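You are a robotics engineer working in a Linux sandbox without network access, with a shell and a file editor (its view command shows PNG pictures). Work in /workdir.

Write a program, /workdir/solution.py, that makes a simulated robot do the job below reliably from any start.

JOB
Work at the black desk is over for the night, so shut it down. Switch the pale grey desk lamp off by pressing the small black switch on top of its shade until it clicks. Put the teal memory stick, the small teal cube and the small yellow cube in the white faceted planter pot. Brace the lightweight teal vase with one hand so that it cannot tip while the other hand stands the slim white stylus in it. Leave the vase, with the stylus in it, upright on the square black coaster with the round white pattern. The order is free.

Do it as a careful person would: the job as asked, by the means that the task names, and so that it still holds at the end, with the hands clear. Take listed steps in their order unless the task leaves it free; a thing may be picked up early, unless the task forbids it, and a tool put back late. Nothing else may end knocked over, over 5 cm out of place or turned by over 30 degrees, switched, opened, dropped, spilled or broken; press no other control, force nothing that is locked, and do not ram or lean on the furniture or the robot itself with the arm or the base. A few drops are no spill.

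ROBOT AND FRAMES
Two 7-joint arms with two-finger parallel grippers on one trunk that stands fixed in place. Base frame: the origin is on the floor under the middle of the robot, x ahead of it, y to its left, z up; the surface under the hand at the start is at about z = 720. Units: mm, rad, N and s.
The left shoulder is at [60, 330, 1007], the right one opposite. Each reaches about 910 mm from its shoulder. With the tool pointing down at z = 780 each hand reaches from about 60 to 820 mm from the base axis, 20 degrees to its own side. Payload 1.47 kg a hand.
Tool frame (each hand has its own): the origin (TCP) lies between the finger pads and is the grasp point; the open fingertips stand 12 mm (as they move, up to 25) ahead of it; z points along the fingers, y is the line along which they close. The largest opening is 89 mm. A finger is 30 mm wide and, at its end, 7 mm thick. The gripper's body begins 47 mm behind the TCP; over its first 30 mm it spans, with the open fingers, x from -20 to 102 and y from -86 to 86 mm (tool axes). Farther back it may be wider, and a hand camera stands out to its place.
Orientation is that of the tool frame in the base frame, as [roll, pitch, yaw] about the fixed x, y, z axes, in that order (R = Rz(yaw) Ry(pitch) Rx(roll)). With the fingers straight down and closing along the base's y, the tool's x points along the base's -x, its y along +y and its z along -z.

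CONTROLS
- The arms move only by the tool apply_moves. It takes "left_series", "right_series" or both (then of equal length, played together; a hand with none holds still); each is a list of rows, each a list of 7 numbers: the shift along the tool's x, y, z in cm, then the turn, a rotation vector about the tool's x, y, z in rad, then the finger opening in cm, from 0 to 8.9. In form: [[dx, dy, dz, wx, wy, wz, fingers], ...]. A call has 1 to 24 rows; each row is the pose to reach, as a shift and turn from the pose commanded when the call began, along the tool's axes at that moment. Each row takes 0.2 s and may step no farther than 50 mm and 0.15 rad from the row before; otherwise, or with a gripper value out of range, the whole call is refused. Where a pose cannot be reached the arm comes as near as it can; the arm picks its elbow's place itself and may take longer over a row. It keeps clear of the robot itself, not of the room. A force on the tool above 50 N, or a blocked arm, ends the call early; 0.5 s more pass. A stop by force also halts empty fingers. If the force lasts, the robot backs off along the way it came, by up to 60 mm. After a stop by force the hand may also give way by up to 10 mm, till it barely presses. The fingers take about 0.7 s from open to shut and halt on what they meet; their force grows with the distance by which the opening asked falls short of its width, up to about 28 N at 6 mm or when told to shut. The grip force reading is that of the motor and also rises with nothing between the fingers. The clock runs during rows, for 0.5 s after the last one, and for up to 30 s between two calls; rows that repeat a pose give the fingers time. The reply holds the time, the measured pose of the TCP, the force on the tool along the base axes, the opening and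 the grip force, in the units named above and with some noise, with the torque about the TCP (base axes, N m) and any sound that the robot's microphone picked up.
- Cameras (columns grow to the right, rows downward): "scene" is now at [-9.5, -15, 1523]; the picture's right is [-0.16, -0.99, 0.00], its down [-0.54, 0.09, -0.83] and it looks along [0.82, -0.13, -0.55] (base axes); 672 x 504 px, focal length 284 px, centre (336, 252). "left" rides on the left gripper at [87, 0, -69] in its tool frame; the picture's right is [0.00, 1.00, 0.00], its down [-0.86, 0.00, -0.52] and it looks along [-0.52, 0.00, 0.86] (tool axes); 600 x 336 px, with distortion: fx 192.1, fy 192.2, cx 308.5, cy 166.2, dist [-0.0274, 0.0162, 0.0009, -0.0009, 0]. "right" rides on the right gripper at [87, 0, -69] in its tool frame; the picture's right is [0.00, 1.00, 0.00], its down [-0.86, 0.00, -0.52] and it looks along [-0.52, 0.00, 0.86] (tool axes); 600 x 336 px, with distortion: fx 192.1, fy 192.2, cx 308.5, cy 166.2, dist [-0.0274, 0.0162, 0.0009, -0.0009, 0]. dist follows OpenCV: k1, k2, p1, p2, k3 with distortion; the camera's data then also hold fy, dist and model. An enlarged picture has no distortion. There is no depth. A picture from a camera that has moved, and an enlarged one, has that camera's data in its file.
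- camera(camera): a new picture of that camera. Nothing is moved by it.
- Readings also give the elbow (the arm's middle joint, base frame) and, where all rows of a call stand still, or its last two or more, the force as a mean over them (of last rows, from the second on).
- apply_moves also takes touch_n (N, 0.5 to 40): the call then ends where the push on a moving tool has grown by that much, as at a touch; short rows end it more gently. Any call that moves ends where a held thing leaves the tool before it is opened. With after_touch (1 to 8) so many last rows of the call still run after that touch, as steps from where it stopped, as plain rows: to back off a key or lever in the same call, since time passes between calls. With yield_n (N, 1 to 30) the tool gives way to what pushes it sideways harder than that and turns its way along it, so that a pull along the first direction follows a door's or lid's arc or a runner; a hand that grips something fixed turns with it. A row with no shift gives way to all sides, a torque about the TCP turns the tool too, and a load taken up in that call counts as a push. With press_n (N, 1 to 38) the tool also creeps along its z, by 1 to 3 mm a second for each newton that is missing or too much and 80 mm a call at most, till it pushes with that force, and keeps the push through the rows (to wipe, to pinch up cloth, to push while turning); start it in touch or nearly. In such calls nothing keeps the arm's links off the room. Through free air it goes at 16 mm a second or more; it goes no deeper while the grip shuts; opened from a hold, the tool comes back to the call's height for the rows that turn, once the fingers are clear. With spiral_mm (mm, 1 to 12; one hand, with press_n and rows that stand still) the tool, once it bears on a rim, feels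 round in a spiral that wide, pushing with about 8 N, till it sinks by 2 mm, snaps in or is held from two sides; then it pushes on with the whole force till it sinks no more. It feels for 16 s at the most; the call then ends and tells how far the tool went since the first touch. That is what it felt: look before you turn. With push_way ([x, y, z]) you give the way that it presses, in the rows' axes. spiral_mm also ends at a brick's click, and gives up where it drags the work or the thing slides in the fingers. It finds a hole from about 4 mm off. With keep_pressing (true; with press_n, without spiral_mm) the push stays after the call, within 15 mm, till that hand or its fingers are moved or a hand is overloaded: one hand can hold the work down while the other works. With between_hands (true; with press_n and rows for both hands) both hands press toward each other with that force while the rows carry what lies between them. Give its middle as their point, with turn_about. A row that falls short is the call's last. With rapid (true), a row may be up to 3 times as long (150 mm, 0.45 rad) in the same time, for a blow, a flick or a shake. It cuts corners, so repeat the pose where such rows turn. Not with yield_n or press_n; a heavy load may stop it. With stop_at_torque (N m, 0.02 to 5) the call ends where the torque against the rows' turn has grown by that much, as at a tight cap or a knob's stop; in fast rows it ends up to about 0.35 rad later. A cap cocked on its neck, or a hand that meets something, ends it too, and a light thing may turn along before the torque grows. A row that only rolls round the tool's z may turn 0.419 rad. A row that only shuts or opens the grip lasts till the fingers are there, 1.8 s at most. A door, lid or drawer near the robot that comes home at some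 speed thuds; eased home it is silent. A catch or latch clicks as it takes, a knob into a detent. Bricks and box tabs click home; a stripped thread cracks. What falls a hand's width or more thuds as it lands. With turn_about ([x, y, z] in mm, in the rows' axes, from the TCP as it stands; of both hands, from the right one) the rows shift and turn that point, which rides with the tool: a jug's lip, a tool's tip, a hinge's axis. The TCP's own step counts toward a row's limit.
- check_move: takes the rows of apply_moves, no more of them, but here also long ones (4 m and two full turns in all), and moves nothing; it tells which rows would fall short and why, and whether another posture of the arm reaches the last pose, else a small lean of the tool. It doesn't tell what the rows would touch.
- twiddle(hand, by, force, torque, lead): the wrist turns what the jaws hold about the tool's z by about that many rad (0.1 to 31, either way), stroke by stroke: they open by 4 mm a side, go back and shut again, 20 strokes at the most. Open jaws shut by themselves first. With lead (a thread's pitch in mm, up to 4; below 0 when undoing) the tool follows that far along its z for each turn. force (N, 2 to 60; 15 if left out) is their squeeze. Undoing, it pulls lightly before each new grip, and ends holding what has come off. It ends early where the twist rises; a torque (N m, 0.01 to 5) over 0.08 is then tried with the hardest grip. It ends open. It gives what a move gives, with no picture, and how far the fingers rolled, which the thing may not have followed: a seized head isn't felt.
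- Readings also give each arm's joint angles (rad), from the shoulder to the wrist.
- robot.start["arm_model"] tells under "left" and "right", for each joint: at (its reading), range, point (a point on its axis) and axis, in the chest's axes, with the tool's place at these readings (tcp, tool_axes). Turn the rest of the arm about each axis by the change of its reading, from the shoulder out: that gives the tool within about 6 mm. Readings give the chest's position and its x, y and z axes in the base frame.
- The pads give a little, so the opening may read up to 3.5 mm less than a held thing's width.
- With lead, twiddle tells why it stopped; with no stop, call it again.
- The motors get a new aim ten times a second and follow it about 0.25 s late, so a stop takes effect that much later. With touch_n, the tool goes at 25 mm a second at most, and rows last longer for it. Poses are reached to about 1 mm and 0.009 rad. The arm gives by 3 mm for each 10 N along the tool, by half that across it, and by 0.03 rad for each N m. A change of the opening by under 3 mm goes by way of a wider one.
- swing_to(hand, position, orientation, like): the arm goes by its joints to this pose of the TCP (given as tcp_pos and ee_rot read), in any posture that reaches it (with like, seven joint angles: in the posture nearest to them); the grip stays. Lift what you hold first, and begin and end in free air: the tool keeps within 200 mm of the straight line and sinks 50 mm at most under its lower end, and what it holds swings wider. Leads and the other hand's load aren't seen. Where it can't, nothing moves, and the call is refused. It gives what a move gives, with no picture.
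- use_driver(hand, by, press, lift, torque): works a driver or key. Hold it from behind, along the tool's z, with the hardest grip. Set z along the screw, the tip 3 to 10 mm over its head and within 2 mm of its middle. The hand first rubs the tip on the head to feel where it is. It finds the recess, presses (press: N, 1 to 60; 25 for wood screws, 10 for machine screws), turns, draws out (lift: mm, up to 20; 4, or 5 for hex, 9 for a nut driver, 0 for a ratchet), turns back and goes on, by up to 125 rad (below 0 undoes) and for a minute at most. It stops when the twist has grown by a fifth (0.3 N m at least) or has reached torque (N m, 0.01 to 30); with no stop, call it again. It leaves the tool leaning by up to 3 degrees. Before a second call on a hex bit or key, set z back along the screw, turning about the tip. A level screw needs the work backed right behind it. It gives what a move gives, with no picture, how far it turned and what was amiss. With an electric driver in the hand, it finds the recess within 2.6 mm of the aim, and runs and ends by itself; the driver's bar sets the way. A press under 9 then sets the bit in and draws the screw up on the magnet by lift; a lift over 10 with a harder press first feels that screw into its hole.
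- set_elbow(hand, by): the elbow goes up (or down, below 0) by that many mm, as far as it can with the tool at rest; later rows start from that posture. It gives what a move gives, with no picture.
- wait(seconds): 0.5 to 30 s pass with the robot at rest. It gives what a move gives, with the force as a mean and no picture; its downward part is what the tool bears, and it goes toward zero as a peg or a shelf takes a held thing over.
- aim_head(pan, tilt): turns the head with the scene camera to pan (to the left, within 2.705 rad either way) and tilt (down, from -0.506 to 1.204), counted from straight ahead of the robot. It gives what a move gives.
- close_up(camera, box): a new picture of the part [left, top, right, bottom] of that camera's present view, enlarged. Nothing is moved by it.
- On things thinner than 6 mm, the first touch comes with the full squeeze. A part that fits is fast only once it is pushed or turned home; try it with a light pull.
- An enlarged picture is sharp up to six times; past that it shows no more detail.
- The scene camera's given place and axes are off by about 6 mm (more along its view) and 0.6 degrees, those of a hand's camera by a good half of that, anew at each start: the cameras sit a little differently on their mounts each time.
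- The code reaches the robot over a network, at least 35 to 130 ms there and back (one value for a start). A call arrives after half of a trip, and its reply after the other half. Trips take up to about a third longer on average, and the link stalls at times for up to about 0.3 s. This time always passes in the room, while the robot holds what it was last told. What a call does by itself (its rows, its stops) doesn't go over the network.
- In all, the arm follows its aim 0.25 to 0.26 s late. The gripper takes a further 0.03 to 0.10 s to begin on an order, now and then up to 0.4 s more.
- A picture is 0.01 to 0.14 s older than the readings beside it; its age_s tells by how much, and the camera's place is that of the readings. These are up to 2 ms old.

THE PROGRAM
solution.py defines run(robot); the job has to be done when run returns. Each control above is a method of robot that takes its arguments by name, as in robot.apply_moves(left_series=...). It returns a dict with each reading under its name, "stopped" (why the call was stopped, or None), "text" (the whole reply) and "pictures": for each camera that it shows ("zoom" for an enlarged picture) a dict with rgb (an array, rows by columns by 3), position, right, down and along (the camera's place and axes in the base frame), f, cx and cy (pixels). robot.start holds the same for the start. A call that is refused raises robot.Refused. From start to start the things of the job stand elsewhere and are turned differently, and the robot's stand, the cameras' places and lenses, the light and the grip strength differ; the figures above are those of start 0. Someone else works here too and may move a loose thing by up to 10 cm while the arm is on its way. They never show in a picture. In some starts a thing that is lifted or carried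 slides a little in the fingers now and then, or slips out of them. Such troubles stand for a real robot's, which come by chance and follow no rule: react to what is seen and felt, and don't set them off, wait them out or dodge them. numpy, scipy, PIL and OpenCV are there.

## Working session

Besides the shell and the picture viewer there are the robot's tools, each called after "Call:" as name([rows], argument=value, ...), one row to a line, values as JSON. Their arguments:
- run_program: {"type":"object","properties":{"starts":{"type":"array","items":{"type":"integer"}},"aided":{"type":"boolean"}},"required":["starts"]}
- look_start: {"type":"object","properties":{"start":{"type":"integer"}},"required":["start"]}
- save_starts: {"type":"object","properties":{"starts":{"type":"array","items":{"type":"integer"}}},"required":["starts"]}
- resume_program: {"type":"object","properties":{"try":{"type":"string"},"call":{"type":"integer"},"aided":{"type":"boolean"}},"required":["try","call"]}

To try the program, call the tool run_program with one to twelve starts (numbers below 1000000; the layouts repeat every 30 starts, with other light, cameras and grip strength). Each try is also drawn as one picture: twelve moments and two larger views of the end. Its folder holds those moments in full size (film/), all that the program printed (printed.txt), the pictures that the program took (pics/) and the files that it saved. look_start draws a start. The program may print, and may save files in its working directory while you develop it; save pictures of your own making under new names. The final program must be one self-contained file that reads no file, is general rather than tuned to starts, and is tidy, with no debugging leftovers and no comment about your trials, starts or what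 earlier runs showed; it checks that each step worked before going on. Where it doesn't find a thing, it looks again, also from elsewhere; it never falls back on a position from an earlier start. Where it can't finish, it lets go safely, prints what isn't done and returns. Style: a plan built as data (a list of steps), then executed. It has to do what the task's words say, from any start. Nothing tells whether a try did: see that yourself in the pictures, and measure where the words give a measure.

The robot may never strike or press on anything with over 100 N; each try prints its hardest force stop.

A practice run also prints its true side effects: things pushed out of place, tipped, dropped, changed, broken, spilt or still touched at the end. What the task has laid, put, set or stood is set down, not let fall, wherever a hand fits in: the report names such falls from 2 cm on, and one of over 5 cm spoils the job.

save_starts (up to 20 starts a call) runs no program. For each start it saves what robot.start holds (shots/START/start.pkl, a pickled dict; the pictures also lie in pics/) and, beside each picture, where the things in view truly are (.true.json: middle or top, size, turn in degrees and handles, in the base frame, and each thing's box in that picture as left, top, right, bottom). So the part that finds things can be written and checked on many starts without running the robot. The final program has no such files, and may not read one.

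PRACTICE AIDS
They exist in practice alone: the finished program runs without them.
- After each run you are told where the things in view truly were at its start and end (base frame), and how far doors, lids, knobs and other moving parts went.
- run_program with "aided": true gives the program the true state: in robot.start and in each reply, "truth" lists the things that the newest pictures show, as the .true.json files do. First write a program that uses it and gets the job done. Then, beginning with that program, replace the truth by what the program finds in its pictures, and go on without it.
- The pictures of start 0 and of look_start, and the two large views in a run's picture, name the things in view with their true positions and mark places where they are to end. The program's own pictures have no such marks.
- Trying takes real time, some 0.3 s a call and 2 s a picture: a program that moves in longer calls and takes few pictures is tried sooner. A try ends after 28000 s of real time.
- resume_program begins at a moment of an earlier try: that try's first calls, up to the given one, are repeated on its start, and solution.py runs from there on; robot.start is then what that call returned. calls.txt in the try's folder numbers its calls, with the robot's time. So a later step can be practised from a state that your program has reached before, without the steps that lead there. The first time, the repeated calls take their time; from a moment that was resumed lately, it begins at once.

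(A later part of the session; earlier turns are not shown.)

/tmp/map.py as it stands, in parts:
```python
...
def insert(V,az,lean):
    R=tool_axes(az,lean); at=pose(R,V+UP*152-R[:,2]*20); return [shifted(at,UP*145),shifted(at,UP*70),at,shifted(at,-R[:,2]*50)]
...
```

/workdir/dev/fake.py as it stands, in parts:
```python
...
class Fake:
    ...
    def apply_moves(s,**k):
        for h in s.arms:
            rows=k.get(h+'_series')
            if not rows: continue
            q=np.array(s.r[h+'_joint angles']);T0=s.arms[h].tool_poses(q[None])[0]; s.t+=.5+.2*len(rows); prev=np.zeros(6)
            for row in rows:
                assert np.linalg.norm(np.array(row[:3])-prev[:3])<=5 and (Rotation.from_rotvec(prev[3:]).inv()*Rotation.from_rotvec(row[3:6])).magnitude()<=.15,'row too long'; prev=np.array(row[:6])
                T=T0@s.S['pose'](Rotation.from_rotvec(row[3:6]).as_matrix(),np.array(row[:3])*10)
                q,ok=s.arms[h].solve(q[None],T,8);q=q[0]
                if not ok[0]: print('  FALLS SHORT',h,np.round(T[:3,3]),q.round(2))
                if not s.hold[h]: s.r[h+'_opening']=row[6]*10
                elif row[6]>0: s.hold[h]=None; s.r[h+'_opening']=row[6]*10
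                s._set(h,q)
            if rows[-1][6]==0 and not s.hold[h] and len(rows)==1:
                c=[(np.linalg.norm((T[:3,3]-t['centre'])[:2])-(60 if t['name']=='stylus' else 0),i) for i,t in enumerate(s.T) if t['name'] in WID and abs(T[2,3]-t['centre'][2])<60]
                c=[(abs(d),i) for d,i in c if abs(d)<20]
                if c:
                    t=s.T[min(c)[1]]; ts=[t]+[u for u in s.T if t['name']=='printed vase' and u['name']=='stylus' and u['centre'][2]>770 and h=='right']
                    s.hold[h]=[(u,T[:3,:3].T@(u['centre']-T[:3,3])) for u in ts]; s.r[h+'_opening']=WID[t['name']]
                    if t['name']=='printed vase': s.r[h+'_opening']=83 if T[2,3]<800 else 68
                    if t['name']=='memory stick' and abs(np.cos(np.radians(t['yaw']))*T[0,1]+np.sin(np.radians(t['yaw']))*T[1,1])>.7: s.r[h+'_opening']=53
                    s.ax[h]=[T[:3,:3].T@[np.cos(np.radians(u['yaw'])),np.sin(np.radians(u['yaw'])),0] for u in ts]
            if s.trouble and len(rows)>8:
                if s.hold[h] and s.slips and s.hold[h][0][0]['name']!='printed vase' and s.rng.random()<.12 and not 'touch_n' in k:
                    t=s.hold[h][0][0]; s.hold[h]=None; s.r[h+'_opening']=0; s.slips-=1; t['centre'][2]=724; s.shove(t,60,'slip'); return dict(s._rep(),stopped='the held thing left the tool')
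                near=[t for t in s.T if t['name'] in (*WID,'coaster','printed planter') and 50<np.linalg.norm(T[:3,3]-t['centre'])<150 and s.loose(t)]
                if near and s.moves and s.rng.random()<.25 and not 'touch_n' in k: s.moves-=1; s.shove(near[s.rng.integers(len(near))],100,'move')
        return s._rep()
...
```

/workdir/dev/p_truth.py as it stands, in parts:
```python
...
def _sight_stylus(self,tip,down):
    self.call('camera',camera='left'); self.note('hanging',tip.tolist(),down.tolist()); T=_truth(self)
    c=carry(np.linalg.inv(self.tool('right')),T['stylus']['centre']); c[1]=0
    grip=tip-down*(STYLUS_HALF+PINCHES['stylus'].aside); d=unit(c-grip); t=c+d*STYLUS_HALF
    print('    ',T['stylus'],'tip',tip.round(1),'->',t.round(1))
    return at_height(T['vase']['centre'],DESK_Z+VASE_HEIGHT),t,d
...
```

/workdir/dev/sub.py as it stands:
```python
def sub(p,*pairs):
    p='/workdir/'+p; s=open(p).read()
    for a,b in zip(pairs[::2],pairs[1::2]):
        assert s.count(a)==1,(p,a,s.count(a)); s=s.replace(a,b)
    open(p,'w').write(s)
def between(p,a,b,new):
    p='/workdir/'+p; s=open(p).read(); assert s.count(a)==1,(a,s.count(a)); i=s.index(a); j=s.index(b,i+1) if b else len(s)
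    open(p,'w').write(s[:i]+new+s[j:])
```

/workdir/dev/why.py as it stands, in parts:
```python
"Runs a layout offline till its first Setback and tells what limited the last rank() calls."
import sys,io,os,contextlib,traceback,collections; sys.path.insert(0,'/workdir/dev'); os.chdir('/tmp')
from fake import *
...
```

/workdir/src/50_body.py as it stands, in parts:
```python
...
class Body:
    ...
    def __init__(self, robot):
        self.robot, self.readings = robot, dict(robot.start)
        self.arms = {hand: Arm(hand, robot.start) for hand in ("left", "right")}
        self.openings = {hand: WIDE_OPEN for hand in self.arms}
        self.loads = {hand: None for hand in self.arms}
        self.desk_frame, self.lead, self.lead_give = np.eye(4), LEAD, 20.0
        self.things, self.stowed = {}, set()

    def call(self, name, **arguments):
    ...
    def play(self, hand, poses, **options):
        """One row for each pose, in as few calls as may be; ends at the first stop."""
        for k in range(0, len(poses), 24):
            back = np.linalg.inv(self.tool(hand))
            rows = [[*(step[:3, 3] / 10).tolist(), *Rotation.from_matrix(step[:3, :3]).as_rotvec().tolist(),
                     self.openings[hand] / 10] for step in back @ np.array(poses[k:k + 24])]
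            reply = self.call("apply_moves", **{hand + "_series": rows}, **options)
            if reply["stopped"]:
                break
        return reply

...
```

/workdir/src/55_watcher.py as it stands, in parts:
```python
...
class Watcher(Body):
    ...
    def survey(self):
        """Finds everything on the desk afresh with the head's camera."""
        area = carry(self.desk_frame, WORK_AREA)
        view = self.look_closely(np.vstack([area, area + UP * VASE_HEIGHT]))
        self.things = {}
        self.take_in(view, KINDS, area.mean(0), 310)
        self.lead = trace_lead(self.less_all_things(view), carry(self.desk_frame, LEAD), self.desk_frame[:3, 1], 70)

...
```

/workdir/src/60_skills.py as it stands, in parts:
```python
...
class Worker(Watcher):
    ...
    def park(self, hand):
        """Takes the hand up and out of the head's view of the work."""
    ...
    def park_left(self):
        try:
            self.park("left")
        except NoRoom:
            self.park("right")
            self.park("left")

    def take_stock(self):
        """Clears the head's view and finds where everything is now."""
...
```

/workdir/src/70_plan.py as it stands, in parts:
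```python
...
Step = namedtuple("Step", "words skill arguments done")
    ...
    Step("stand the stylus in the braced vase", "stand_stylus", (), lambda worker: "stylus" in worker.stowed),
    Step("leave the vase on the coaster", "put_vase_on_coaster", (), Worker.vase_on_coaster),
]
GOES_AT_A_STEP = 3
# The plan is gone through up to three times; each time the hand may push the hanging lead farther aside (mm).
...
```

```bash
cd /workdir && python3 - <<'E'
import sys; sys.path.insert(0,'/workdir/dev')
from sub import *
sub('dev/p_truth.py',"PINCHES['stylus'].aside)","PINCHES['stylus'].asides[0])")
sub('dev/fake.py',"c=[(np.linalg.norm((T[:3,3]-t['centre'])[:2])-(60 if t['name']=='stylus' else 0),i)","c=[(max(0,np.linalg.norm((T[:3,3]-t['centre'])[:2])-{'stylus':60,'memory stick':15}.get(t['name'],0)),i)")
sub('src/70_plan.py','''Worker.vase_on_coaster),
''','''Worker.vase_on_coaster),
    Step("take the hands clear and look the desk over", "take_stock", (), lambda worker: worker.at_rest),
''')
sub('src/50_body.py','''        self.things, self.stowed = {}, set()
''','''        self.things, self.stowed, self.at_rest = {}, set(), False
''','''        for k in range(0, len(poses), 24):
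''','''        self.at_rest = False
        for k in range(0, len(poses), 24):
''')
sub('src/60_skills.py','''        self.park("right")
        self.survey()
''','''        self.park("right")
        self.survey()
        self.at_rest = True
''')
E
grep -B6 -A3 TIGHT /tmp/off1.txt | cut -c1-160 | head -50;  grep -B4 -A3 FALLS /tmp/off3.txt | cut -c1-160; grep -B3 -A2 TIGHT /tmp/off2.txt | cut -c1-160; cat dev/why.py | head -30; python3 tab.py | head -40
```

```text
== pick memory stick  
== pick memory stick  
  [45] t=68.2 (1+0s) apply r14 [411.8, -2.1, 818.3] F=[-0.2, -0.1, -0.2] w=40.0 q=[0.7, 0.2, 0.0, 2.3, 0.3, 0.6, -1.3]  
  [46] camera right pic 11
  [47] t=69.5 (0+0s) apply r4 [409.4, 10.0, 760.5] F=[-0.2, -0.1, -0.2] w=71.0 q=[0.7, 0.4, 0.1, 2.3, 0.4, 0.4, -1.4]  
  [48] t=71.6 (0+0s) apply r8 [408.8, 13.3, 742.9] F=[-0.2, -0.1, -0.2] w=71.0 q=[0.7, 0.4, 0.1, 2.3, 0.4, 0.4, -1.4]  
   TIGHT right -4 [409.  13. 743.]
  [49] t=72.3 (0+0s) apply r1 [408.8, 13.3, 742.9] F=[-0.2, -0.1, -0.2] w=53 q=[0.7, 0.4, 0.1, 2.3, 0.4, 0.4, -1.4]  
  [50] t=73.6 (0+0s) apply r4 [408.8, 13.3, 779.9] F=[-0.2, -0.1, -0.2] w=53 q=[0.7, 0.3, 0.0, 2.3, 0.4, 0.5, -1.3]  
== put_aside
  [51] t=75.5 (1+0s) apply r7 [280.9, -195.1, 787.9] F=[-0.2, -0.1, -0.2] w=53 q=[0.8, -0.3, -0.5, 2.9, 0.1, 0.5, -2.0]  
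  [52] t=76.4 (0+0s) apply r2 [280.9, -195.1, 767.9] F=[-0.2, -0.1, -0.2] w=53 q=[0.9, -0.2, -0.5, 2.9, 0.2, 0.5, -2.0]  
   TIGHT right -4 [ 281. -195.  740.]
  [53] t=79.3 (0+0s) apply r12 [280.9, -195.1, 739.9] F=[-0.2, -0.1, -0.2] w=53 q=[1.1, -0.1, -0.6, 2.9, 0.5, 0.4, -2.3]  
  [54] t=80.0 (0+0s) apply r1 [280.9, -195.1, 739.9] F=[-0.2, -0.1, -0.2] w=65.0 q=[1.1, -0.1, -0.6, 2.9, 0.5, 0.4, -2.3]  
  [55] t=81.3 (0+0s) apply r4 [288.9, -204.7, 798.6] F=[-0.2, -0.1, -0.2] w=65.0 q=[0.8, -0.4, -0.5, 2.9, 0.0, 0.6, -1.9]  
  [2] t=6.0 (1+0s) apply r24 [700.0, -263.3, 1436.9] F=[-1.3, 0.5, -0.2] w=40.0 q=[2.2, -0.8, -1.1, 1.6, 0.7, -0.6, -1.6]  
  [3] t=6.7 (0+0s) apply r1 [700.0, -263.3, 1436.9] F=[-1.3, 0.5, -0.2] w=89.0 q=[2.2, -0.8, -1.1, 1.6, 0.7, -0.6, -1.6]  
  [4] camera right pic 1
  [5] t=7.4 (0+0s) apply r1 [700.0, -263.3, 1436.9] F=[-1.3, 0.5, -0.2] w=40.0 q=[2.2, -0.8, -1.1, 1.6, 0.7, -0.6, -1.6]  
  FALLS SHORT right [ 671. -250. 1495.] [ 3.   -0.53 -1.72  0.5   1.6  -0.86 -2.67]
  FALLS SHORT right [ 657. -244. 1492.] [ 3.   -0.48 -1.78  0.61  1.54 -0.98 -2.52]
  FALLS SHORT right [ 640. -236. 1468.] [ 3.03 -0.49 -1.83  0.56  1.44 -1.14 -2.49]
  [6] t=9.1 (0+0s) apply r6 [631.3, -232.4, 1433.5] F=[-1.3, 0.5, -0.2] w=40.0 q=[2.9, -0.4, -1.7, 0.9, 1.5, -1.1, -2.2]  
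  [7] camera right pic 2
  [8] t=10.4 (1+0s) apply r4 [719.5, -255.5, 1459.7] F=[-1.3, 0.5, -0.2] w=40.0 q=[2.7, -0.5, -1.8, 1.2, 0.8, -0.8, -1.3]  
  [75] t=115.1 (0+0s) apply r1 [394.8, -75.6, 745.9] F=[-0.1, -0.2, -0.9] w=8 q=[2.0, 0.9, -1.3, 2.4, 1.5, 1.0, 1.3]  
  [76] t=118.4 (0+0s) apply r14 [394.8, -171.1, 782.9] F=[-0.1, -0.2, -0.9] w=8 q=[2.0, 0.9, -1.5, 2.6, 1.4, 1.1, 1.1]  
  [77] t=120.3 (4+0s) apply r7 [527.6, -226.9, 968.5] F=[-0.1, -0.2, -0.9] w=8 q=[1.2, 0.7, -1.5, 1.7, 0.8, 1.7, 1.3]  
   TIGHT right 3 [ 305. -172. 1017.]
  [78] t=124.2 (0+0s) apply r17 [305.1, -172.3, 1017.3] F=[-0.1, -0.2, -0.9] w=8 q=[1.2, 1.3, -1.6, 1.7, 0.5, 2.9, 2.3]  
== brace_vase 
  [79] t=124.9 (0+0s) apply l1 [327.6, 330.6, 1229.4] F=[-0.4, -0.4, -0.4] w=40.0 q=[1.5, -0.9, -0.6, 1.7, -0.5, 2.2, -2.3]  
   TIGHT left 8 [299. -87. 843.]
  [80] t=129.2 (1+0s) apply l19 [324.0, -97.5, 814.7] F=[-0.4, -0.4, -0.4] w=40.0 q=[2.5, -1.5, -2.0, 2.2, 0.4, 0.6, -2.2]  
  [81] t=129.9 (0+0s) apply l1 [324.0, -97.5, 814.7] F=[-0.4, -0.4, -0.4] w=89.0 q=[2.5, -1.5, -2.0, 2.2, 0.4, 0.6, -2.2]  
"Runs a layout offline till its first Setback and tells what limited the last rank() calls."
import sys,io,os,contextlib,traceback,collections; sys.path.insert(0,'/workdir/dev'); os.chdir('/tmp')
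from fake import *
S=load(); globals().update({k:v for k,v in S.items() if not k.startswith('_')})
def explain(w,sp,q,on_desk=True):
    m,r=sp.arm.balls(q[None],sp.opening,sp.load); m=m[0]
    link=np.concatenate([sp.arm.link_of,np.full(len(HAND_BALLS),7),np.full(len(r)-len(sp.arm.link_of)-len(HAND_BALLS),8)])
    named=[('trunk',s) for s in TRUNK]+list(zip(FURNITURE,w.in_room(FURNITURE.values())))+[(n,s) for n,t in w.things.items() for s in t.solids()]
    out=[]
    for s in sp.solids:
        n=[n for n,t in named if np.allclose(t.middle,s.middle)]; g=s.distance(m)-r; g[link<2]=999; out.append((g.min(),n[0] if n else '?',link[g.argmin()]))
    g=sp.desk.distance(m)-r; g[link<2]=999; g[(link==8)&(g>-4)]=99; out.append((g.min(),'desk',link[g.argmin()]))
    l=np.minimum(link,7)
    for near,far in ((l<=2,l>=5),((l==3)|(l==4),l==7)): out.append((ball_gaps(m[None][:,near],r[near],m[None][:,far],r[far])[0],'self',-1))
    out.append((ball_gaps(m[None][:,l>1],r[l>1],*sp.other_balls)[0],'other',-1))
    g,n,k=min(out); return round(float(g)),n,int(k)
def go(s):
    S['RANDOM']=np.random.default_rng(s); f=Fake(s,S); calls=[]; rank=Space.rank; W=[]; init=Watcher.__init__
    def i2(self,r): init(self,r); W.append(self); f.worker=self
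    Watcher.__init__=i2
    def r2(self,now,ways,*a,**k):
        o=rank(self,now,ways,*a,**k); calls.append((W[0],'left' if self.arm is W[0].arms['left'] else 'right',self,np.array(ways),o)); return o
    Space.rank=r2; rec=getattr(Worker,'recover',None)
    def stop(self,*a):
        if 'Setback' in out.getvalue(): raise KeyError('stop')
    Worker.recover=stop; out=io.StringIO()
    try:
        with contextlib.redirect_stdout(out): S['run'](f)
        print(s,'ok')
    except Exception as e: print(s,repr(e),[l for l in out.getvalue().split('\n') if l and l[0] not in ' ='][2:])
0 head [-0.161, 0.585] R [327.0, -329.8, 1229.3] cam [  -9.5  -15.  1523. ] 283.8 192.1
    coaster [640, -210, 722] y-90 | roll [525, -615, 1080] y-90 | stick [425, -111, 724] y-102 | box [398, -575, 1074] y-86 | planter [654, -98, 752] y104 | vase [551, -315, 780] y-164 | stylus [407, -230, 724] y81 | cube [302, -164, 731] y-117 | cube [539, -99, 731] y-95
1 head [-0.019, 0.67] R [327.2, -330.0, 1229.4] cam [ -11.4   -1.7 1515. ] 239.5 192.1
    coaster [590, -160, 722] y-90 | head [709, -545, 1331] y999 | laptop [603, 206, 949] y-102 | lid [708, 184, 1131] y999 | roll [475, -565, 1080] y-90 | stick [410, 7, 724] y-169 | box [348, -525, 1074] y-86 | planter [493, -87, 752] y86 | vase [405, -209, 780] y83 | stylus [296, -44, 724] y-171 | cube [273, -181, 731] y144 | cube [296, 39, 731] y56
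2 head [-0.04, 0.611] R [327.0, -329.9, 1229.3] cam [  -9.2   -3.7 1520.5] 275.3 192.1
    coaster [590, -160, 722] y-90 | head [709, -545, 1331] y999 | laptop [603, 206, 949] y-102 | lid [708, 184, 1131] y999 | roll [475, -565, 1080] y-90 | stick [309, -105, 724] y67 | box [348, -525, 1074] y-86 | planter [536, -49, 752] y-96 | vase [340, -306, 780] y-172 | stylus [404, -10, 724] y-98 | cube [353, 34, 731] y85 | cube [426, -157, 731] y168
3 head [-0.134, 0.59] R [327.0, -330.1, 1229.4] cam [  -9.3  -12.6 1522.5] 290.4 192.1
    coaster [624, -224, 722] y162 | roll [525, -615, 1080] y-90 | stick [346, -4, 724] y-132 | box [398, -575, 1074] y-86 | planter [696, -102, 752] y93 | vase [497, -325, 780] y-170 | stylus [321, -220, 724] y81 | cube [379, -99, 731] y-30 | cube [438, -146, 731] y-144
4 head [-0.258, 0.588] R [327.0, -329.9, 1229.5] cam [ -11.5  -23.9 1522.5] 257.6 192.1
    coaster [672, 3, 722] y175 | laptop [653, 256, 949] y-102 | roll [525, -515, 1080] y-90 | stick [314, -79, 724] y-63 | box [398, -475, 1074] y-86 | planter [563, -40, 752] y-78 | vase [467, -217, 780] y-17 | stylus [412, -65, 724] y92 | cube [311, 88, 731] y-170 | cube [599, 47, 731] y-21
5 head [-0.489, 0.6] R [327.0, -329.9, 1229.6] cam [ -19.7  -43.8 1521.5] 282.9 192.1
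    coaster [640, -210, 722] y-90 | roll [525, -615, 1080] y-90 | stick [358, -89, 724] y39 | box [398, -575, 1074] y-86 | planter [557, -100, 752] y-37 | vase [457, -283, 780] y31 | stylus [502, -211, 724] y-180 | cube [307, -151, 731] y168 | cube [313, -211, 731] y-51
6 head [-0.365, 0.597] R [327.1, -329.9, 1229.3] cam [ -14.8  -33.4 1521.9] 281.3 192.1
    coaster [640, -110, 722] y-90 | laptop [653, 256, 949] y-102 | roll [525, -515, 1080] y-90 | stick [413, 98, 724] y-15 | box [398, -475, 1074] y-86 | planter [521, -106, 752] y-93 | vase [510, -228, 780] y136 | stylus [338, -223, 729] y-86 | cube [348, 25, 733] y105 | cube [404, -140, 731] y-13
7 head [-0.208, 0.613] R [327.2, -329.9, 1229.6] cam [ -11.2  -19.2 1520.3] 261.5 192.1
    coaster [634, -33, 722] y170 | laptop [653, 256, 949] y-102 | roll [525, -515, 1080] y-90 | stick [348, -22, 724] y-22 | box [398, -475, 1074] y-86 | planter [489, -149, 752] y-162 | vase [392, -244, 780] y-124 | stylus [450, 32, 724] y94 | cube [293, 71, 731] y-56 | cube [355, -93, 731] y-28
8 head [-0.014, 0.621] R [327.1, -329.9, 1229.5] cam [-9.6000e+00 -1.3000e+00  1.5196e+03] 269.3 192.1
    coaster [640, -237, 722] y174 | laptop [653, 206, 949] y-102 | roll [525, -565, 1080] y-90 | stick [408, -46, 724] y-123 | box [398, -525, 1074] y-86 | planter [619, -120, 752] y96 | vase [316, -245, 780] y87 | stylus [302, -14, 724] y85 | cube [380, -141, 731] y-35 | cube [456, -210, 731] y135
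9 head [-0.286, 0.606] R [327.0, -330.1, 1229.3] cam [ -12.7  -26.3 1521.1] 259.9 192.1
    coaster [594, -214, 722] y-177 | head [709, -545, 1331] y999 | laptop [603, 206, 949] y-102 | lid [708, 184, 1131] y999 | roll [475, -565, 1080] y-90 | stick [339, -50, 724] y22 | box [348, -525, 1074] y-86 | planter [453, -74, 752] y-114 | vase [437, -230, 780] y-162 | stylus [288, -224, 724] y123 | cube [265, -61, 731] y37 | cube [407, 9, 731] y-49
10 head [-0.33, 0.595] R [327.0, -329.9, 1229.2] cam [ -13.7  -30.3 1522. ] 257.9 192.1
    coaster [640, -160, 722] y-90 | laptop [653, 206, 949] y-102 | roll [525, -565, 1080] y-90 | stick [312, 47, 724] y-84 | box [398, -525, 1074] y-86 | planter [475, -61, 752] y86 | vase [567, -289, 780] y-18 | stylus [394, -105, 724] y98 | cube [308, -133, 731] y4 | cube [350, 11, 731] y-109
11 head [-0.072, 0.602] R [327.0, -330.0, 1229.3] cam [  -9.1   -6.6 1521.3] 277.2 192.1
    coaster [640, -210, 722] y-90 | roll [525, -615, 1080] y-90 | stick [411, -137, 724] y-10 | box [398, -575, 1074] y-86 | planter [576, -93, 752] y-22 | vase [536, -319, 780] y-94 | stylus [326, -259, 724] y-131 | cube [331, -29, 731] y11 | cube [404, -33, 731] y76
12 head [-0.438, 0.572] R [327.1, -330.0, 1229.4] cam [ -16.7  -39.8 1524.1] 264.1 192.1
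    coaster [640, -110, 722] y-90 | laptop [653, 256, 949] y-102 | roll [525, -515, 1080] y-90 | stick [434, -10, 724] y-24 | box [398, -475, 1074] y-86 | planter [559, -8, 752] y-92 | vase [496, -170, 780] y117 | stylus [379, -259, 724] y31 | cube [355, -55, 731] y178 | cube [436, 75, 731] y-122
13 head [-0.143, 0.627] R [327.0, -330.0, 1229.5] cam [ -10.7  -13.2 1519. ] 265.1 192.1
    coaster [523, -51, 722] y23 | button [528, -680, 1089] y999 | head [709, -495, 1331] y999 | laptop [603, 256, 949] y-102 | lid [708, 234, 1131] y999 | roll [475, -515, 1080] y-90 | stick [409, 57, 724] y135 | box [348, -475, 1074] y-86 | planter [675, 0, 752] y5 | vase [532, -245, 780] y-53 | stylus [362, -211, 724] y111 | cube [249, -50, 731] y27 | cube [340, -15, 731] y133
14 head [-0.866, 0.628] R [327.0, -329.8, 1229.6] cam [ -42.3  -70.2 1518.9] 256.3 192.1
    coaster [640, -410, 722] y-90 | stick [405, -336, 724] y-171 | planter [578, -301, 752] y-167 | vase [471, -443, 780] y-14 | stylus [344, -490, 724] y-67 | cube [314, -96, 731] y65 | cube [432, -247, 731] y-88
15 head [-0.445, 0.602] R [327.0, -330.0, 1229.3] cam [ -17.9  -40.  1521.3] 264.6 192.1
    coaster [611, -243, 722] y86 | laptop [653, 206, 949] y-102 | roll [525, -565, 1080] y-90 | stick [366, 49, 724] y150 | box [398, -525, 1074] y-86 | planter [528, -75, 752] y-17 | vase [471, -288, 780] y21 | stylus [348, -192, 724] y-122 | cube [292, -48, 731] y-7 | cube [323, 2, 731] y-29
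16 head [0.0, 0.56] R [327.0, -330.2, 1229.3] cam [  -7.5    0.  1525.2] 288.9 192.1
    coaster [640, -160, 722] y-90 | laptop [653, 206, 949] y-102 | roll [525, -565, 1080] y-90 | stick [393, -138, 724] y78 | box [398, -525, 1074] y-86 | planter [561, -48, 752] y-129 | vase [621, -274, 780] y68 | stylus [416, -295, 724] y155 | cube [461, -108, 731] y113 | cube [463, 55, 731] y120
17 head [-0.183, 0.606] R [327.0, -330.0, 1229.4] cam [ -10.5  -17.  1521. ] 280.0 192.1
    coaster [698, 8, 722] y-90 | laptop [653, 256, 949] y-102 | roll [525, -515, 1080] y-90 | stick [439, -76, 724] y-170 | box [398, -475, 1074] y-86 | planter [437, -9, 752] y-102 | vase [482, -176, 780] y-109 | stylus [339, -89, 724] y109 | cube [342, 91, 731] y-26 | cube [622, -17, 731] y-99
18 head [-0.483, 0.653] R [326.9, -330.0, 1229.5] cam [ -21.1  -42.5 1516.6] 249.6 192.1
    coaster [553, -136, 722] y162 | head [709, -545, 1331] y999 | laptop [603, 206, 949] y-102 | lid [708, 184, 1131] y999 | roll [475, -565, 1080] y-90 | stick [282, -5, 724] y76 | box [348, -525, 1074] y-86 | planter [331, -95, 752] y90 | vase [510, -278, 780] y-78 | stylus [367, -271, 724] y-110 | cube [378, -35, 731] y-99 | cube [403, -78, 731] y5
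19 head [0.103, 0.599] R [326.9, -329.9, 1229.6] cam [  -9.2    9.5 1521.7] 284.0 192.1
    coaster [643, -65, 722] y-93 | laptop [653, 256, 949] y-102 | roll [525, -515, 1080] y-90 | stick [390, 66, 724] y43 | box [398, -475, 1074] y-86 | planter [465, -21, 752] y79 | vase [516, -174, 780] y-16 | stylus [374, -63, 724] y-75 | cube [335, 86, 731] y-75 | cube [542, -24, 731] y104Exception ignored on flushing sys.stdout:
BrokenPipeError: [Errno 32] Broken pipe
```

```bash
cd /workdir && ls && wc -l src/*.py dev/*.py && cat build.sh off.sh
```

```text
build.sh
dev
mont.py
off.sh
pics
runs
shots
solution.py
src
src_v1
start0
tab.py
   149 src/10_geometry.py
   207 src/20_arm.py
   105 src/25_route.py
    73 src/30_room.py
    78 src/40_view.py
   206 src/45_finding.py
   126 src/50_body.py
   225 src/55_watcher.py
   589 src/60_skills.py
    53 src/70_plan.py
    20 dev/data.py
    67 dev/fake.py
    26 dev/k0.py
    34 dev/k1.py
     7 dev/links.py
    17 dev/near.py
     7 dev/o30.py
    24 dev/offline.py
    31 dev/p1.py
    40 dev/p2.py
    17 dev/p3.py
    16 dev/p4.py
    42 dev/p_log.py
    60 dev/p_truth.py
    18 dev/post.py
     8 dev/sub.py
    49 dev/util.py
    20 dev/v1.py
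    32 dev/v2.py
    11 dev/v3.py
     6 dev/v4.py
    31 dev/v5.py
    10 dev/w1.py
    23 dev/w2.py
    34 dev/w3.py
    20 dev/w4.py
    13 dev/w5.py
    16 dev/w6.py
    50 dev/why.py
  2560 total
#!/bin/bash
# usage: build.sh [dev files appended]
cd /workdir; cat src/*.py "$@" > solution.py; python3 -c "import ast;ast.parse(open('solution.py').read())" && wc -l solution.py
#!/bin/bash
# offline plan check on two cores: off.sh starts...
cd /workdir; export OMP_NUM_THREADS=1 OPENBLAS_NUM_THREADS=1; A=(); B=(); k=0
for s in "$@"; do if (( k++ % 2 )); then A+=($s); else B+=($s); fi; done
python3 -W ignore dev/offline.py "${A[@]}" > /tmp/a.txt 2>&1 & python3 -W ignore dev/offline.py "${B[@]}" > /tmp/b.txt 2>&1; wait
cat /tmp/a.txt /tmp/b.txt | sort -n | cut -c1-330
```

```bash
cd /workdir && cat src/10_geometry.py src/20_arm.py src/25_route.py
```

```text
import contextlib
import copy
import itertools
import math
from collections import namedtuple
from math import radians

import cv2
import numpy as np
from scipy import ndimage, spatial
from scipy.spatial.transform import Rotation

UP = np.array([0.0, 0.0, 1.0])
DESK_Z = 720.0
RANDOM = np.random.default_rng(0)


class Setback(Exception):
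    """One go at a step did not work; the step may be tried again."""


class NoRoom(Setback):
    """The arm cannot get to where it is wanted."""


# ---------------------------------------------------------------- geometry

def unit(v):
    v = np.asarray(v, float)
    return v / np.linalg.norm(v, axis=-1, keepdims=True)


def heading(angle):
    return np.array([math.cos(angle), math.sin(angle), 0.0])


def about(axis, angle):
    return Rotation.from_rotvec(np.asarray(axis, float) * angle).as_matrix()


def pose(rotation, position):
    result = np.eye(4)
    result[:3, :3], result[:3, 3] = rotation, position
    return result


def shifted(start, by):
    return pose(start[:3, :3], start[:3, 3] + by)


def carry(frame, points):
    return np.asarray(points, float) @ frame[:3, :3].T + frame[:3, 3]


def at_height(point, z):
    return np.array([point[0], point[1], z], float)


def at_level(tool, z):
    return pose(tool[:3, :3], at_height(tool[:3, 3], z))


def apart(a, b):
    """Distance in plan."""
    return math.hypot(a[0] - b[0], a[1] - b[1])


def tool_axes(facing, lean=0.0):
    """Fingers down, tool x along the heading `facing`; then the fingers lean towards that heading.

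    A positive lean lifts the hand camera, a negative one puts it underneath."""
    x = heading(facing) * math.cos(lean) + UP * math.sin(lean)
    z = heading(facing) * math.sin(lean) - UP * math.cos(lean)
    return np.column_stack([x, np.cross(z, x), z])


def grasp(point, facing, lean, ahead=0.0):
    """The tool pose that has the point so far ahead of its TCP."""
    axes = tool_axes(facing, lean)
    return pose(axes, point - ahead * axes[:, 2])


def backed(tool, by):
    return shifted(tool, -by * tool[:3, 2])


def wrapped(angle, period=2 * math.pi):
    return (angle + period / 2) % period - period / 2


def blend(a, b, shares):
    """Poses on the straight way from a to b."""
    turn = Rotation.from_matrix(a[:3, :3].T @ b[:3, :3]).as_rotvec()
    return [pose(a[:3, :3] @ about(turn, s), a[:3, 3] + s * (b[:3, 3] - a[:3, 3])) for s in shares]


def span(a, b):
    """Distance and angle between two poses."""
    return np.linalg.norm(b[:3, 3] - a[:3, 3]), Rotation.from_matrix(a[:3, :3].T @ b[:3, :3]).magnitude()


def beads(radius, *corners):
    """Balls (x, y, z, r) strung along a polyline."""
    points = [corners[0]]
    for a, b in zip(corners, corners[1:]):
        points += list(np.linspace(a, b, math.ceil(math.dist(a, b) / (1.2 * radius)) + 1)[1:])
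    return np.column_stack([points, np.full(len(points), float(radius))])


class Solid:
    """A box, or with round_=True a cylinder about its own z, given by its middle and half sizes."""

    def __init__(self, middle, half, rotation=np.eye(3), round_=False):
        self.middle, self.half = np.array(middle, float), np.array(half, float)
        self.rotation, self.round = rotation, round_

    def moved(self, frame):
        return Solid(carry(frame, self.middle), self.half, frame[:3, :3] @ self.rotation, self.round)

    def grown(self, by):
        return Solid(self.middle, self.half + by, self.rotation, self.round)

    def distance(self, points):
        local = np.abs((points - self.middle.astype(points.dtype)) @ self.rotation.astype(points.dtype))
        x, y, z = local[..., 0], local[..., 1], local[..., 2]
        over = [np.hypot(x, y) - self.half[0]] if self.round else [x - self.half[0], y - self.half[1]]
        over.append(z - self.half[2])
        return np.sqrt(sum(np.maximum(o, 0) ** 2 for o in over)) + np.minimum(np.maximum.reduce(over), 0)


def block(x, y, z, yaw=0.0, pitch=0.0):
    """A box from its ranges, then turned about its middle (degrees)."""
    ranges = np.array([x, y, z], float)
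    rotation = Rotation.from_euler("yz", [pitch, yaw], degrees=True).as_matrix()
    return Solid(ranges.mean(1), np.ptp(ranges, axis=1) / 2, rotation)


def rod(a, b, radius):
    a, b = np.array(a, float), np.array(b, float)
    rotation = Rotation.align_vectors([b - a], [UP])[0].as_matrix()
    return Solid((a + b) / 2, (radius, radius, math.dist(a, b) / 2), rotation, round_=True)


def gap_to(solids, points):
    """Distance from each point to the nearest of the solids."""
    gaps = np.full(points.shape[:-1], 999.0, points.dtype)
    for solid in solids:
        gaps = np.minimum(gaps, solid.distance(points))
    return gaps


# ---------------------------------------------------------------- the robot's body

# Balls round each link of the upright right arm, from its shoulder; the left arm is the mirror image.
LINK_BALLS = [
    beads(56, (0, 0, -230), (0, 0, -110)),
    beads(58, (0, 0, -60), (0, 0, 0), (0, 40, 0)),
    beads(56, (0, 80, 0), (0, 75, 115), (0, 0, 130), (0, 0, 190)),
    beads(54, (20, 0, 240), (52, 15, 293), (52, -35, 293)),
    beads(53, (52, -78, 293), (-25, -72, 352), (-25, 0, 352), (-25, 0, 470)),
    beads(46, (-25, 0, 520), (-25, -55, 575), (-25, -55, 635)),
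    beads(49, (-25, 5, 640), (-98, 0, 636), (-98, 0, 700)),
]
HAND_BALLS = np.vstack([
    beads(43, (0, 0, -135), (0, 0, -112)),
    beads(31, (0, -22, -85), (0, 22, -85)),
    beads(21, (0, -32, -63), (0, 32, -63)),
    beads(14, (42, 0, -122), (72, 0, -98)),
    beads(24, (92, -7, -78), (92, 7, -78)),
])
TRUNK = [block((-135, 175), (-450, 450), (600, 745)), rod((-75, 0, 740), (-75, 0, 1450), 50),
         rod((-50, 0, 1430), (-50, 0, 1620), 100)]
WIDE_OPEN, LEAST_GAP = 89.0, 2.0
Option = namedtuple("Option", "cost index postures")


def tip_reach(opening):
    """How far the fingertips stand ahead of the TCP; they swing forward as they close."""
    return -29.5 + math.sqrt(54.8 ** 2 - max(opening / 2 - 8.5, 0) ** 2)


def finger_balls(opening):
    """Balls round both fingers and their links, in the tool frame."""
    half, tip = opening / 2, tip_reach(opening)
    one = [(x, half + 3.5, tip - back, 4) for x in (-11, 0, 11) for back in (4, 18)]
    one += [(0, half + 6, tip - 17, 8), (0, half + 3, tip - 34, 12), (0, half + 10, tip - 52, 13),
            (0, half + 26, tip - 64, 12), (0, half + 37, tip - 74, 12)]
    return np.vstack([one, np.array(one) * (1, -1, 1, 1)])


class Arm:
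    """Kinematics of one arm, on whole batches of postures."""

    def __init__(self, hand, start):
        model = start["arm_model"][hand]
        chest = pose(np.array(start["chest axes"], float).T, start["chest position"])
        self.points = carry(chest, model["point"])
        self.axes = unit(np.array(model["axis"]) @ chest[:3, :3].T)
        self.cross = np.array([np.cross(np.eye(3), axis) for axis in self.axes])
        self.home = np.array(model["at"])
        self.low, self.high = np.array(model["range"]).T
        self.tool = chest @ pose(Rotation.from_matrix(np.array(model["tool_axes"]).T).as_matrix(), model["tcp"])
        self.shoulder = self.points[0]
        mirror = np.array([1, 1 if hand == "right" else -1, 1])
        upright = self.frames(np.zeros((1, 7)))[0]
        self.link_points = [carry(np.linalg.inv(frame), balls[:, :3] * mirror + self.shoulder)
                            for frame, balls in zip(upright, LINK_BALLS)]
        self.link_radii = np.concatenate([balls[:, 3] for balls in LINK_BALLS])
        self.link_of = np.concatenate([np.full(len(balls), k) for k, balls in enumerate(LINK_BALLS)])

    def frames(self, q):
        """How the base and each link have moved from the home posture: (n, 8, 4, 4)."""
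        angle = (q - self.home)[:, :, None, None]
        turn = np.eye(3) + np.sin(angle) * self.cross + (1 - np.cos(angle)) * (self.cross @ self.cross)
        joint = np.tile(np.eye(4), (len(q), 8, 1, 1))
        joint[:, 1:, :3, :3] = turn
        joint[:, 1:, :3, 3] = self.points - (turn @ self.points[:, :, None])[..., 0]
        for k in range(2, 8):
            joint[:, k] = joint[:, k - 1] @ joint[:, k]
        return joint

    def tool_poses(self, q):
        return self.frames(q)[:, 7] @ self.tool

    def jacobian(self, frames):
        """The tool's shift (in units of 300 mm) and turn for each joint: (n, 7, 6)."""
        tcp = (frames[:, 7] @ self.tool)[:, None, :3, 3]
        axes = (frames[:, :7, :3, :3] @ self.axes[:, :, None])[..., 0]
        points = (frames[:, :7, :3, :3] @ self.points[:, :, None])[..., 0] + frames[:, :7, :3, 3]
        return np.concatenate([np.cross(axes, tcp - points) / 300, axes], axis=2)

    def solve(self, q, goals, rounds):
        """Least joint motion from q towards the goal poses, as the arm itself goes. Gives q and 'reached'."""
        for _ in range(rounds):
            frames = self.frames(q)
            tool = frames[:, 7] @ self.tool
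            shift = (goals[..., :3, 3] - tool[:, :3, 3]) / 300
            turn = Rotation.from_matrix(goals[..., :3, :3] @ tool[:, :3, :3].transpose(0, 2, 1)).as_rotvec()
            error = np.hstack([shift, turn])
            jacobian = self.jacobian(frames)
            damped = jacobian.transpose(0, 2, 1) @ jacobian + 1e-3 * np.eye(6)
            step = (jacobian @ np.linalg.solve(damped, error[..., None]))[..., 0]
            step /= np.maximum(np.abs(step).max(1, keepdims=True) / 0.5, 1)
            q = np.clip(q + step, self.low + 0.02, self.high - 0.02)
        return q, np.abs(error).max(1) < 0.004

    def swivels(self, q, side):
        """The postures, 0.1 rad apart, through which the elbow swings to one side with the tool at rest."""
        goal, way, direction = self.tool_poses(q[None]), [q], None
        for _ in range(16):
            null = np.linalg.svd(self.jacobian(self.frames(way[-1][None]))[0].T)[2][-1]
            direction = null * (side * np.sign(null[0] + 1e-9) if direction is None else np.sign(null @ direction))
            after, reached = self.solve(way[-1][None] + 0.1 * direction / np.abs(direction).max(), goal, 3)
            if not reached[0]:
                break
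            way.append(after[0])
        return np.array(way)

    def balls(self, q, opening, load=None):
        """Middles (n, m, 3) and radii of the balls round links, hand, fingers and load, in this order."""
        frames = self.frames(q)
        on_tool = np.vstack([HAND_BALLS, finger_balls(opening)] + ([] if load is None else [load]))
        groups = self.link_points + [carry(self.tool, on_tool[:, :3])]
        middles = [points @ frames[:, k, :3, :3].transpose(0, 2, 1) + frames[:, k, None, :3, 3]
                   for k, points in enumerate(groups)]
        return np.concatenate(middles, axis=1).astype(np.float32), np.concatenate([self.link_radii, on_tool[:, 3]])


def ball_gaps(a, a_radii, b, b_radii):
    """Smallest gap between two sets of balls, for each posture of the batch."""
    square = (a * a).sum(-1)[..., :, None] + (b * b).sum(-1)[..., None, :] - 2 * a @ np.swapaxes(b, -1, -2)
    gaps = np.sqrt(np.maximum(square, 0)) - (a_radii[:, None] + b_radii).astype(np.float32)
    return gaps.min(axis=(-1, -2))


def softened(gap, give):
    """The gap to something that gives way by so much: better kept, but a bar only beyond that."""
    return LEAST_GAP + 12 + np.maximum(gap, gap * 12 / give)


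def tightness(gap, strain=0.0):
    return 8 * (1 - np.minimum(gap, 30) / 30) ** 2 + 4 * strain


def effort(a, b):
    """The cost of going from one posture to another."""
    return np.abs(a - b) @ (0.3, 0.5, 0.3, 0.3, 0.2, 0.2, 0.12)


class Space:
    """What one arm, with its fingers and load as given, has to keep clear of."""

    def __init__(self, arm, opening, load, desk, solids, other_balls, soft, give):
        self.arm, self.opening, self.load = arm, opening, load
        self.desk, self.solids, self.other_balls, self.soft, self.give = desk, solids, other_balls, soft, give

    def clearance(self, q, on_desk=False):
        """Smallest gap for each posture. With on_desk, fingers and load may come right down to the desk."""
        middles, radii = self.arm.balls(q, self.opening, self.load)
        link = np.concatenate([self.arm.link_of, np.full(len(radii) - len(self.arm.link_of), 7)])
        fingers = len(self.arm.link_of) + len(HAND_BALLS)
        gaps = self.desk.distance(middles) - radii
        if on_desk:
            gaps[:, fingers:] = np.where(gaps[:, fingers:] > -4, 99, gaps[:, fingers:])
        moving = link > 1
        points, gaps = middles[:, moving], gaps[:, moving]
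        least = np.minimum(gaps, gap_to(self.solids, points) - radii[moving]).min(1)
        least = np.minimum(least, softened((gap_to(self.soft, points) - radii[moving]).min(1), self.give))
        for near, far in ((link <= 2, link >= 5), ((link == 3) | (link == 4), link == 7)):
            least = np.minimum(least, ball_gaps(middles[:, near], radii[near], middles[:, far], radii[far]))
        return np.minimum(least, ball_gaps(points, radii[moving], *self.other_balls))

    def excuse(self, q):
        """Trims the margin of whatever the arm already stands too near to at this posture."""
        middles, radii = self.arm.balls(q[None], self.opening, self.load)
        moving = np.count_nonzero(self.arm.link_of <= 1)
        gaps = [(solid.distance(middles[0]) - radii)[moving:].min() for solid in self.solids]
        self.solids = [solid.grown(min(gap - 3, 0)) for solid, gap in zip(self.solids, gaps)]
        return self

    def rate(self, q, ways, on_desk=True):
        """Follows tool ways (n, steps, 4, 4) from postures q. Gives the least gap, the strain and the postures."""
        gap, strain = self.clearance(q, on_desk), self.strain(q)
        postures = np.repeat(q[:, None], ways.shape[1], axis=1)
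        for k in range(1, ways.shape[1]):
            live = np.flatnonzero(gap > -10)
            if not len(live):
                break
            before = postures[live, k - 1]
            after, reached = self.arm.solve(before, ways[live, k], 4)
            smooth = reached & (np.abs(after - before).max(1) < 0.7)
            gap[live] = np.where(smooth, np.minimum(gap[live], self.clearance(after, on_desk)), -99)
            strain[live] = np.maximum(strain[live], self.strain(after))
            postures[live, k:] = after[:, None]
        return gap, strain, postures

    def strain(self, q):
        """Grows near the joints' limits and as the elbow comes straight."""
        room = np.minimum(q - self.arm.low, self.arm.high - q)
        return (np.maximum(1 - room / 0.35, 0) ** 2).sum(1) + np.maximum(1 - q[:, 3] / 0.7, 0) ** 2

    def rank(self, now, ways, costs=0.0):
        """Rates tool ways (n, steps, 4, 4), each from several postures; gives the options that work, best first."""
        ways, tries = np.array(ways), int(np.clip(800 // len(ways), 6, 60))
        index = np.repeat(np.arange(len(ways)), tries)
        seeds = RANDOM.uniform(self.arm.low, self.arm.high, (len(index), 7)) * (0.7, 0.5, 0.5, 1, 0.8, 0.8, 1)
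        seeds[::tries] = now
        for k in (1, 2):
            seeds[k::tries, :6] = now[:6]
        first, reached = self.arm.solve(seeds, ways[index, 0], 25)
        index, first = index[reached], first[reached]
        if not len(index):
            return []
        gap, strain, postures = self.rate(first, ways[index])
        cost = (np.zeros(len(ways)) + costs)[index] + tightness(gap, strain)
        return [Option(cost[k], index[k], postures[k]) for k in np.argsort(cost) if gap[k] >= LEAST_GAP]


# ---------------------------------------------------------------- finding a way

# A leg is a string of tool poses, or a swing of the elbow (no poses); it ends in the given posture.
Leg = namedtuple("Leg", "poses posture")
Route = namedtuple("Route", "cost posture legs index", defaults=[None])
SHARES = np.linspace(0, 1, 21)[:, None]


class Router:
    """Searches for a route through the space `free` to the start of one of the ways, to be followed in `work`."""

    def __init__(self, free, work, ways, costs, options):
        self.arm, self.free, self.work, self.ways, self.costs = free.arm, free, work, ways, costs
        self.goals = np.array([option.postures[0] for option in options])
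        self.goal_costs = np.array([option.cost for option in options])
        self.goal_index = np.array([option.index for option in options])

    def search(self, now):
        """Tries the direct route first, then grows a tree of detours. Gives the best route found, or None."""
        stages = [Route(0.0, now, ())]
        ideal, best = self.hopes(stages).min(), self.finish(stages, 60)
        for slack in (2.5, 4.5, 8.0, math.inf, math.inf, math.inf):
            if best and best.cost < ideal + slack:
                break
            stages += self.swivels(stages) + self.branches(stages, 160)
            best = min(filter(None, [best, self.finish(stages, 360)]), key=lambda route: route.cost, default=None)
        return best

    def hopes(self, stages):
        """What each stage (rows) would cost in all if it led straight on to each goal (columns)."""
        postures = np.array([stage.posture for stage in stages])
        so_far = np.array([stage.cost for stage in stages])
        return 0.6 * so_far[:, None] + effort(postures[:, None], self.goals) + self.goal_costs

    def draw(self, stages, count, spread):
        """Promising pairs of a stage and a goal, drawn by lot."""
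        hopes = self.hopes(stages)
        odds = np.exp((hopes.min() - hopes) / spread).ravel()
        chosen, goals = np.divmod(RANDOM.choice(odds.size, count, p=odds / odds.sum()), len(self.goals))
        return [stages[k] for k in chosen], goals

    def sweep(self, begin, end):
        """The tool's poses while the joints go evenly from each posture to its partner."""
        lines = begin[:, None] + SHARES * (end - begin)[:, None]
        return self.arm.tool_poses(lines.reshape(-1, 7)).reshape(len(begin), -1, 4, 4)

    def travel(self, begin, poses):
        """The cost of following each string of poses (infinite if it is not free), the last posture and its room."""
        gap, strain, postures = self.free.rate(begin, poses, on_desk=False)
        arrival, places = postures[:, -1], poses[:, :, :3, 3]
        room = self.free.clearance(arrival)
        ends = np.minimum(self.free.clearance(begin), room)
        cost = (effort(arrival, begin) + 3 * np.maximum(1 - gap / np.clip(ends, 5, 40), 0) ** 2 + 0.5 * strain
                + np.linalg.norm(np.diff(places, axis=1), axis=2).sum(1) / 1500)
        if self.free.load is not None:
            off_desk = self.free.desk.distance(places * (1, 1, 0) + UP * (DESK_Z - 60))
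            cost += np.maximum(off_desk + 40, 0).mean(1) / 25 + (places[..., 2].max(1) - places[:, [0, -1], 2].max(1)) / 100
        cost[(gap < np.minimum(ends - 2, 12)) | (gap <= -10)] = np.inf
        return cost, arrival, room

    def finish(self, stages, count):
        """The best of so many last legs: as the joints would go, or straight, or bowed."""
        chosen, goals = self.draw(stages, count, 0.8)
        begin, index = np.array([stage.posture for stage in chosen]), self.goal_index[goals]
        poses = self.sweep(begin, self.goals[goals])
        poses[:, -1] = self.ways[index, 0]
        places = poses[:, :, :3, 3]
        straight = places[:, :1] + SHARES * (places[:, -1:] - places[:, :1])
        bows = np.zeros((count, 1, 3))
        bows[1::3] = UP * RANDOM.uniform(10, 120, (len(bows[1::3]), 1, 1))
        bows[30:] += RANDOM.normal(0, 70, bows[30:].shape) * RANDOM.random((count - 30, 1, 1))
        places[0::3], places[1::3] = straight[0::3], straight[1::3]
        places += bows * (4 * SHARES * (1 - SHARES)) ** 0.7
        cost, arrival, room = self.travel(begin, poses)
        gap, strain, _ = self.work.rate(arrival, self.ways[index])
        gap = np.minimum(gap, room)
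        cost += [stage.cost for stage in chosen] + self.costs[index] + np.where(gap < LEAST_GAP, np.inf, tightness(gap, strain))
        k = cost.argmin()
        legs = chosen[k].legs + (Leg(poses[k, 1:], arrival[k]),)
        return Route(cost[k], arrival[k], legs, index[k]) if np.isfinite(cost[k]) else None

    def branches(self, stages, count):
        """New stages in free air: some of the joints go part of the way to a goal, and all stray a little."""
        chosen, goals = self.draw(stages, count, 1.5)
        begin = np.array([stage.posture for stage in chosen])
        shares = np.clip(RANDOM.uniform(-0.5, 1.5, (count, 3)), 0, 1)[:, [0, 0, 0, 0, 1, 1, 2]]
        end = begin + shares * (self.goals[goals] - begin) + RANDOM.normal(0, 0.3, begin.shape)
        poses = self.sweep(begin, np.clip(end, self.arm.low + 0.2, self.arm.high - 0.2))
        cost, arrival, room = self.travel(begin, poses)
        return [Route(stage.cost + cost[k] + 0.3, arrival[k], stage.legs + (Leg(poses[k, 1:], arrival[k]),))
                for k, stage in enumerate(chosen) if np.isfinite(cost[k]) and room[k] > 20]

    def swivels(self, stages):
        """New stages that the elbow can swing to, in short swings and well clear of everything."""
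        found = []
        for stage in {id(stage): stage for stage in self.draw(stages, 8, 1.0)[0]}.values():
            for side in (-1, 1):
                way, legs = self.arm.swivels(stage.posture, side), stage.legs
                gaps = np.minimum.accumulate(self.free.clearance(way))
                for posture in way[:max(0, np.count_nonzero(gaps >= np.clip(gaps[0] - 1, 12, 25)) - 1)][5::5]:
                    legs += (Leg(None, posture),)
                    found.append(Route(stage.cost + 0.6 + 0.25 * (len(legs) - len(stage.legs)), posture, legs))
        return found
```

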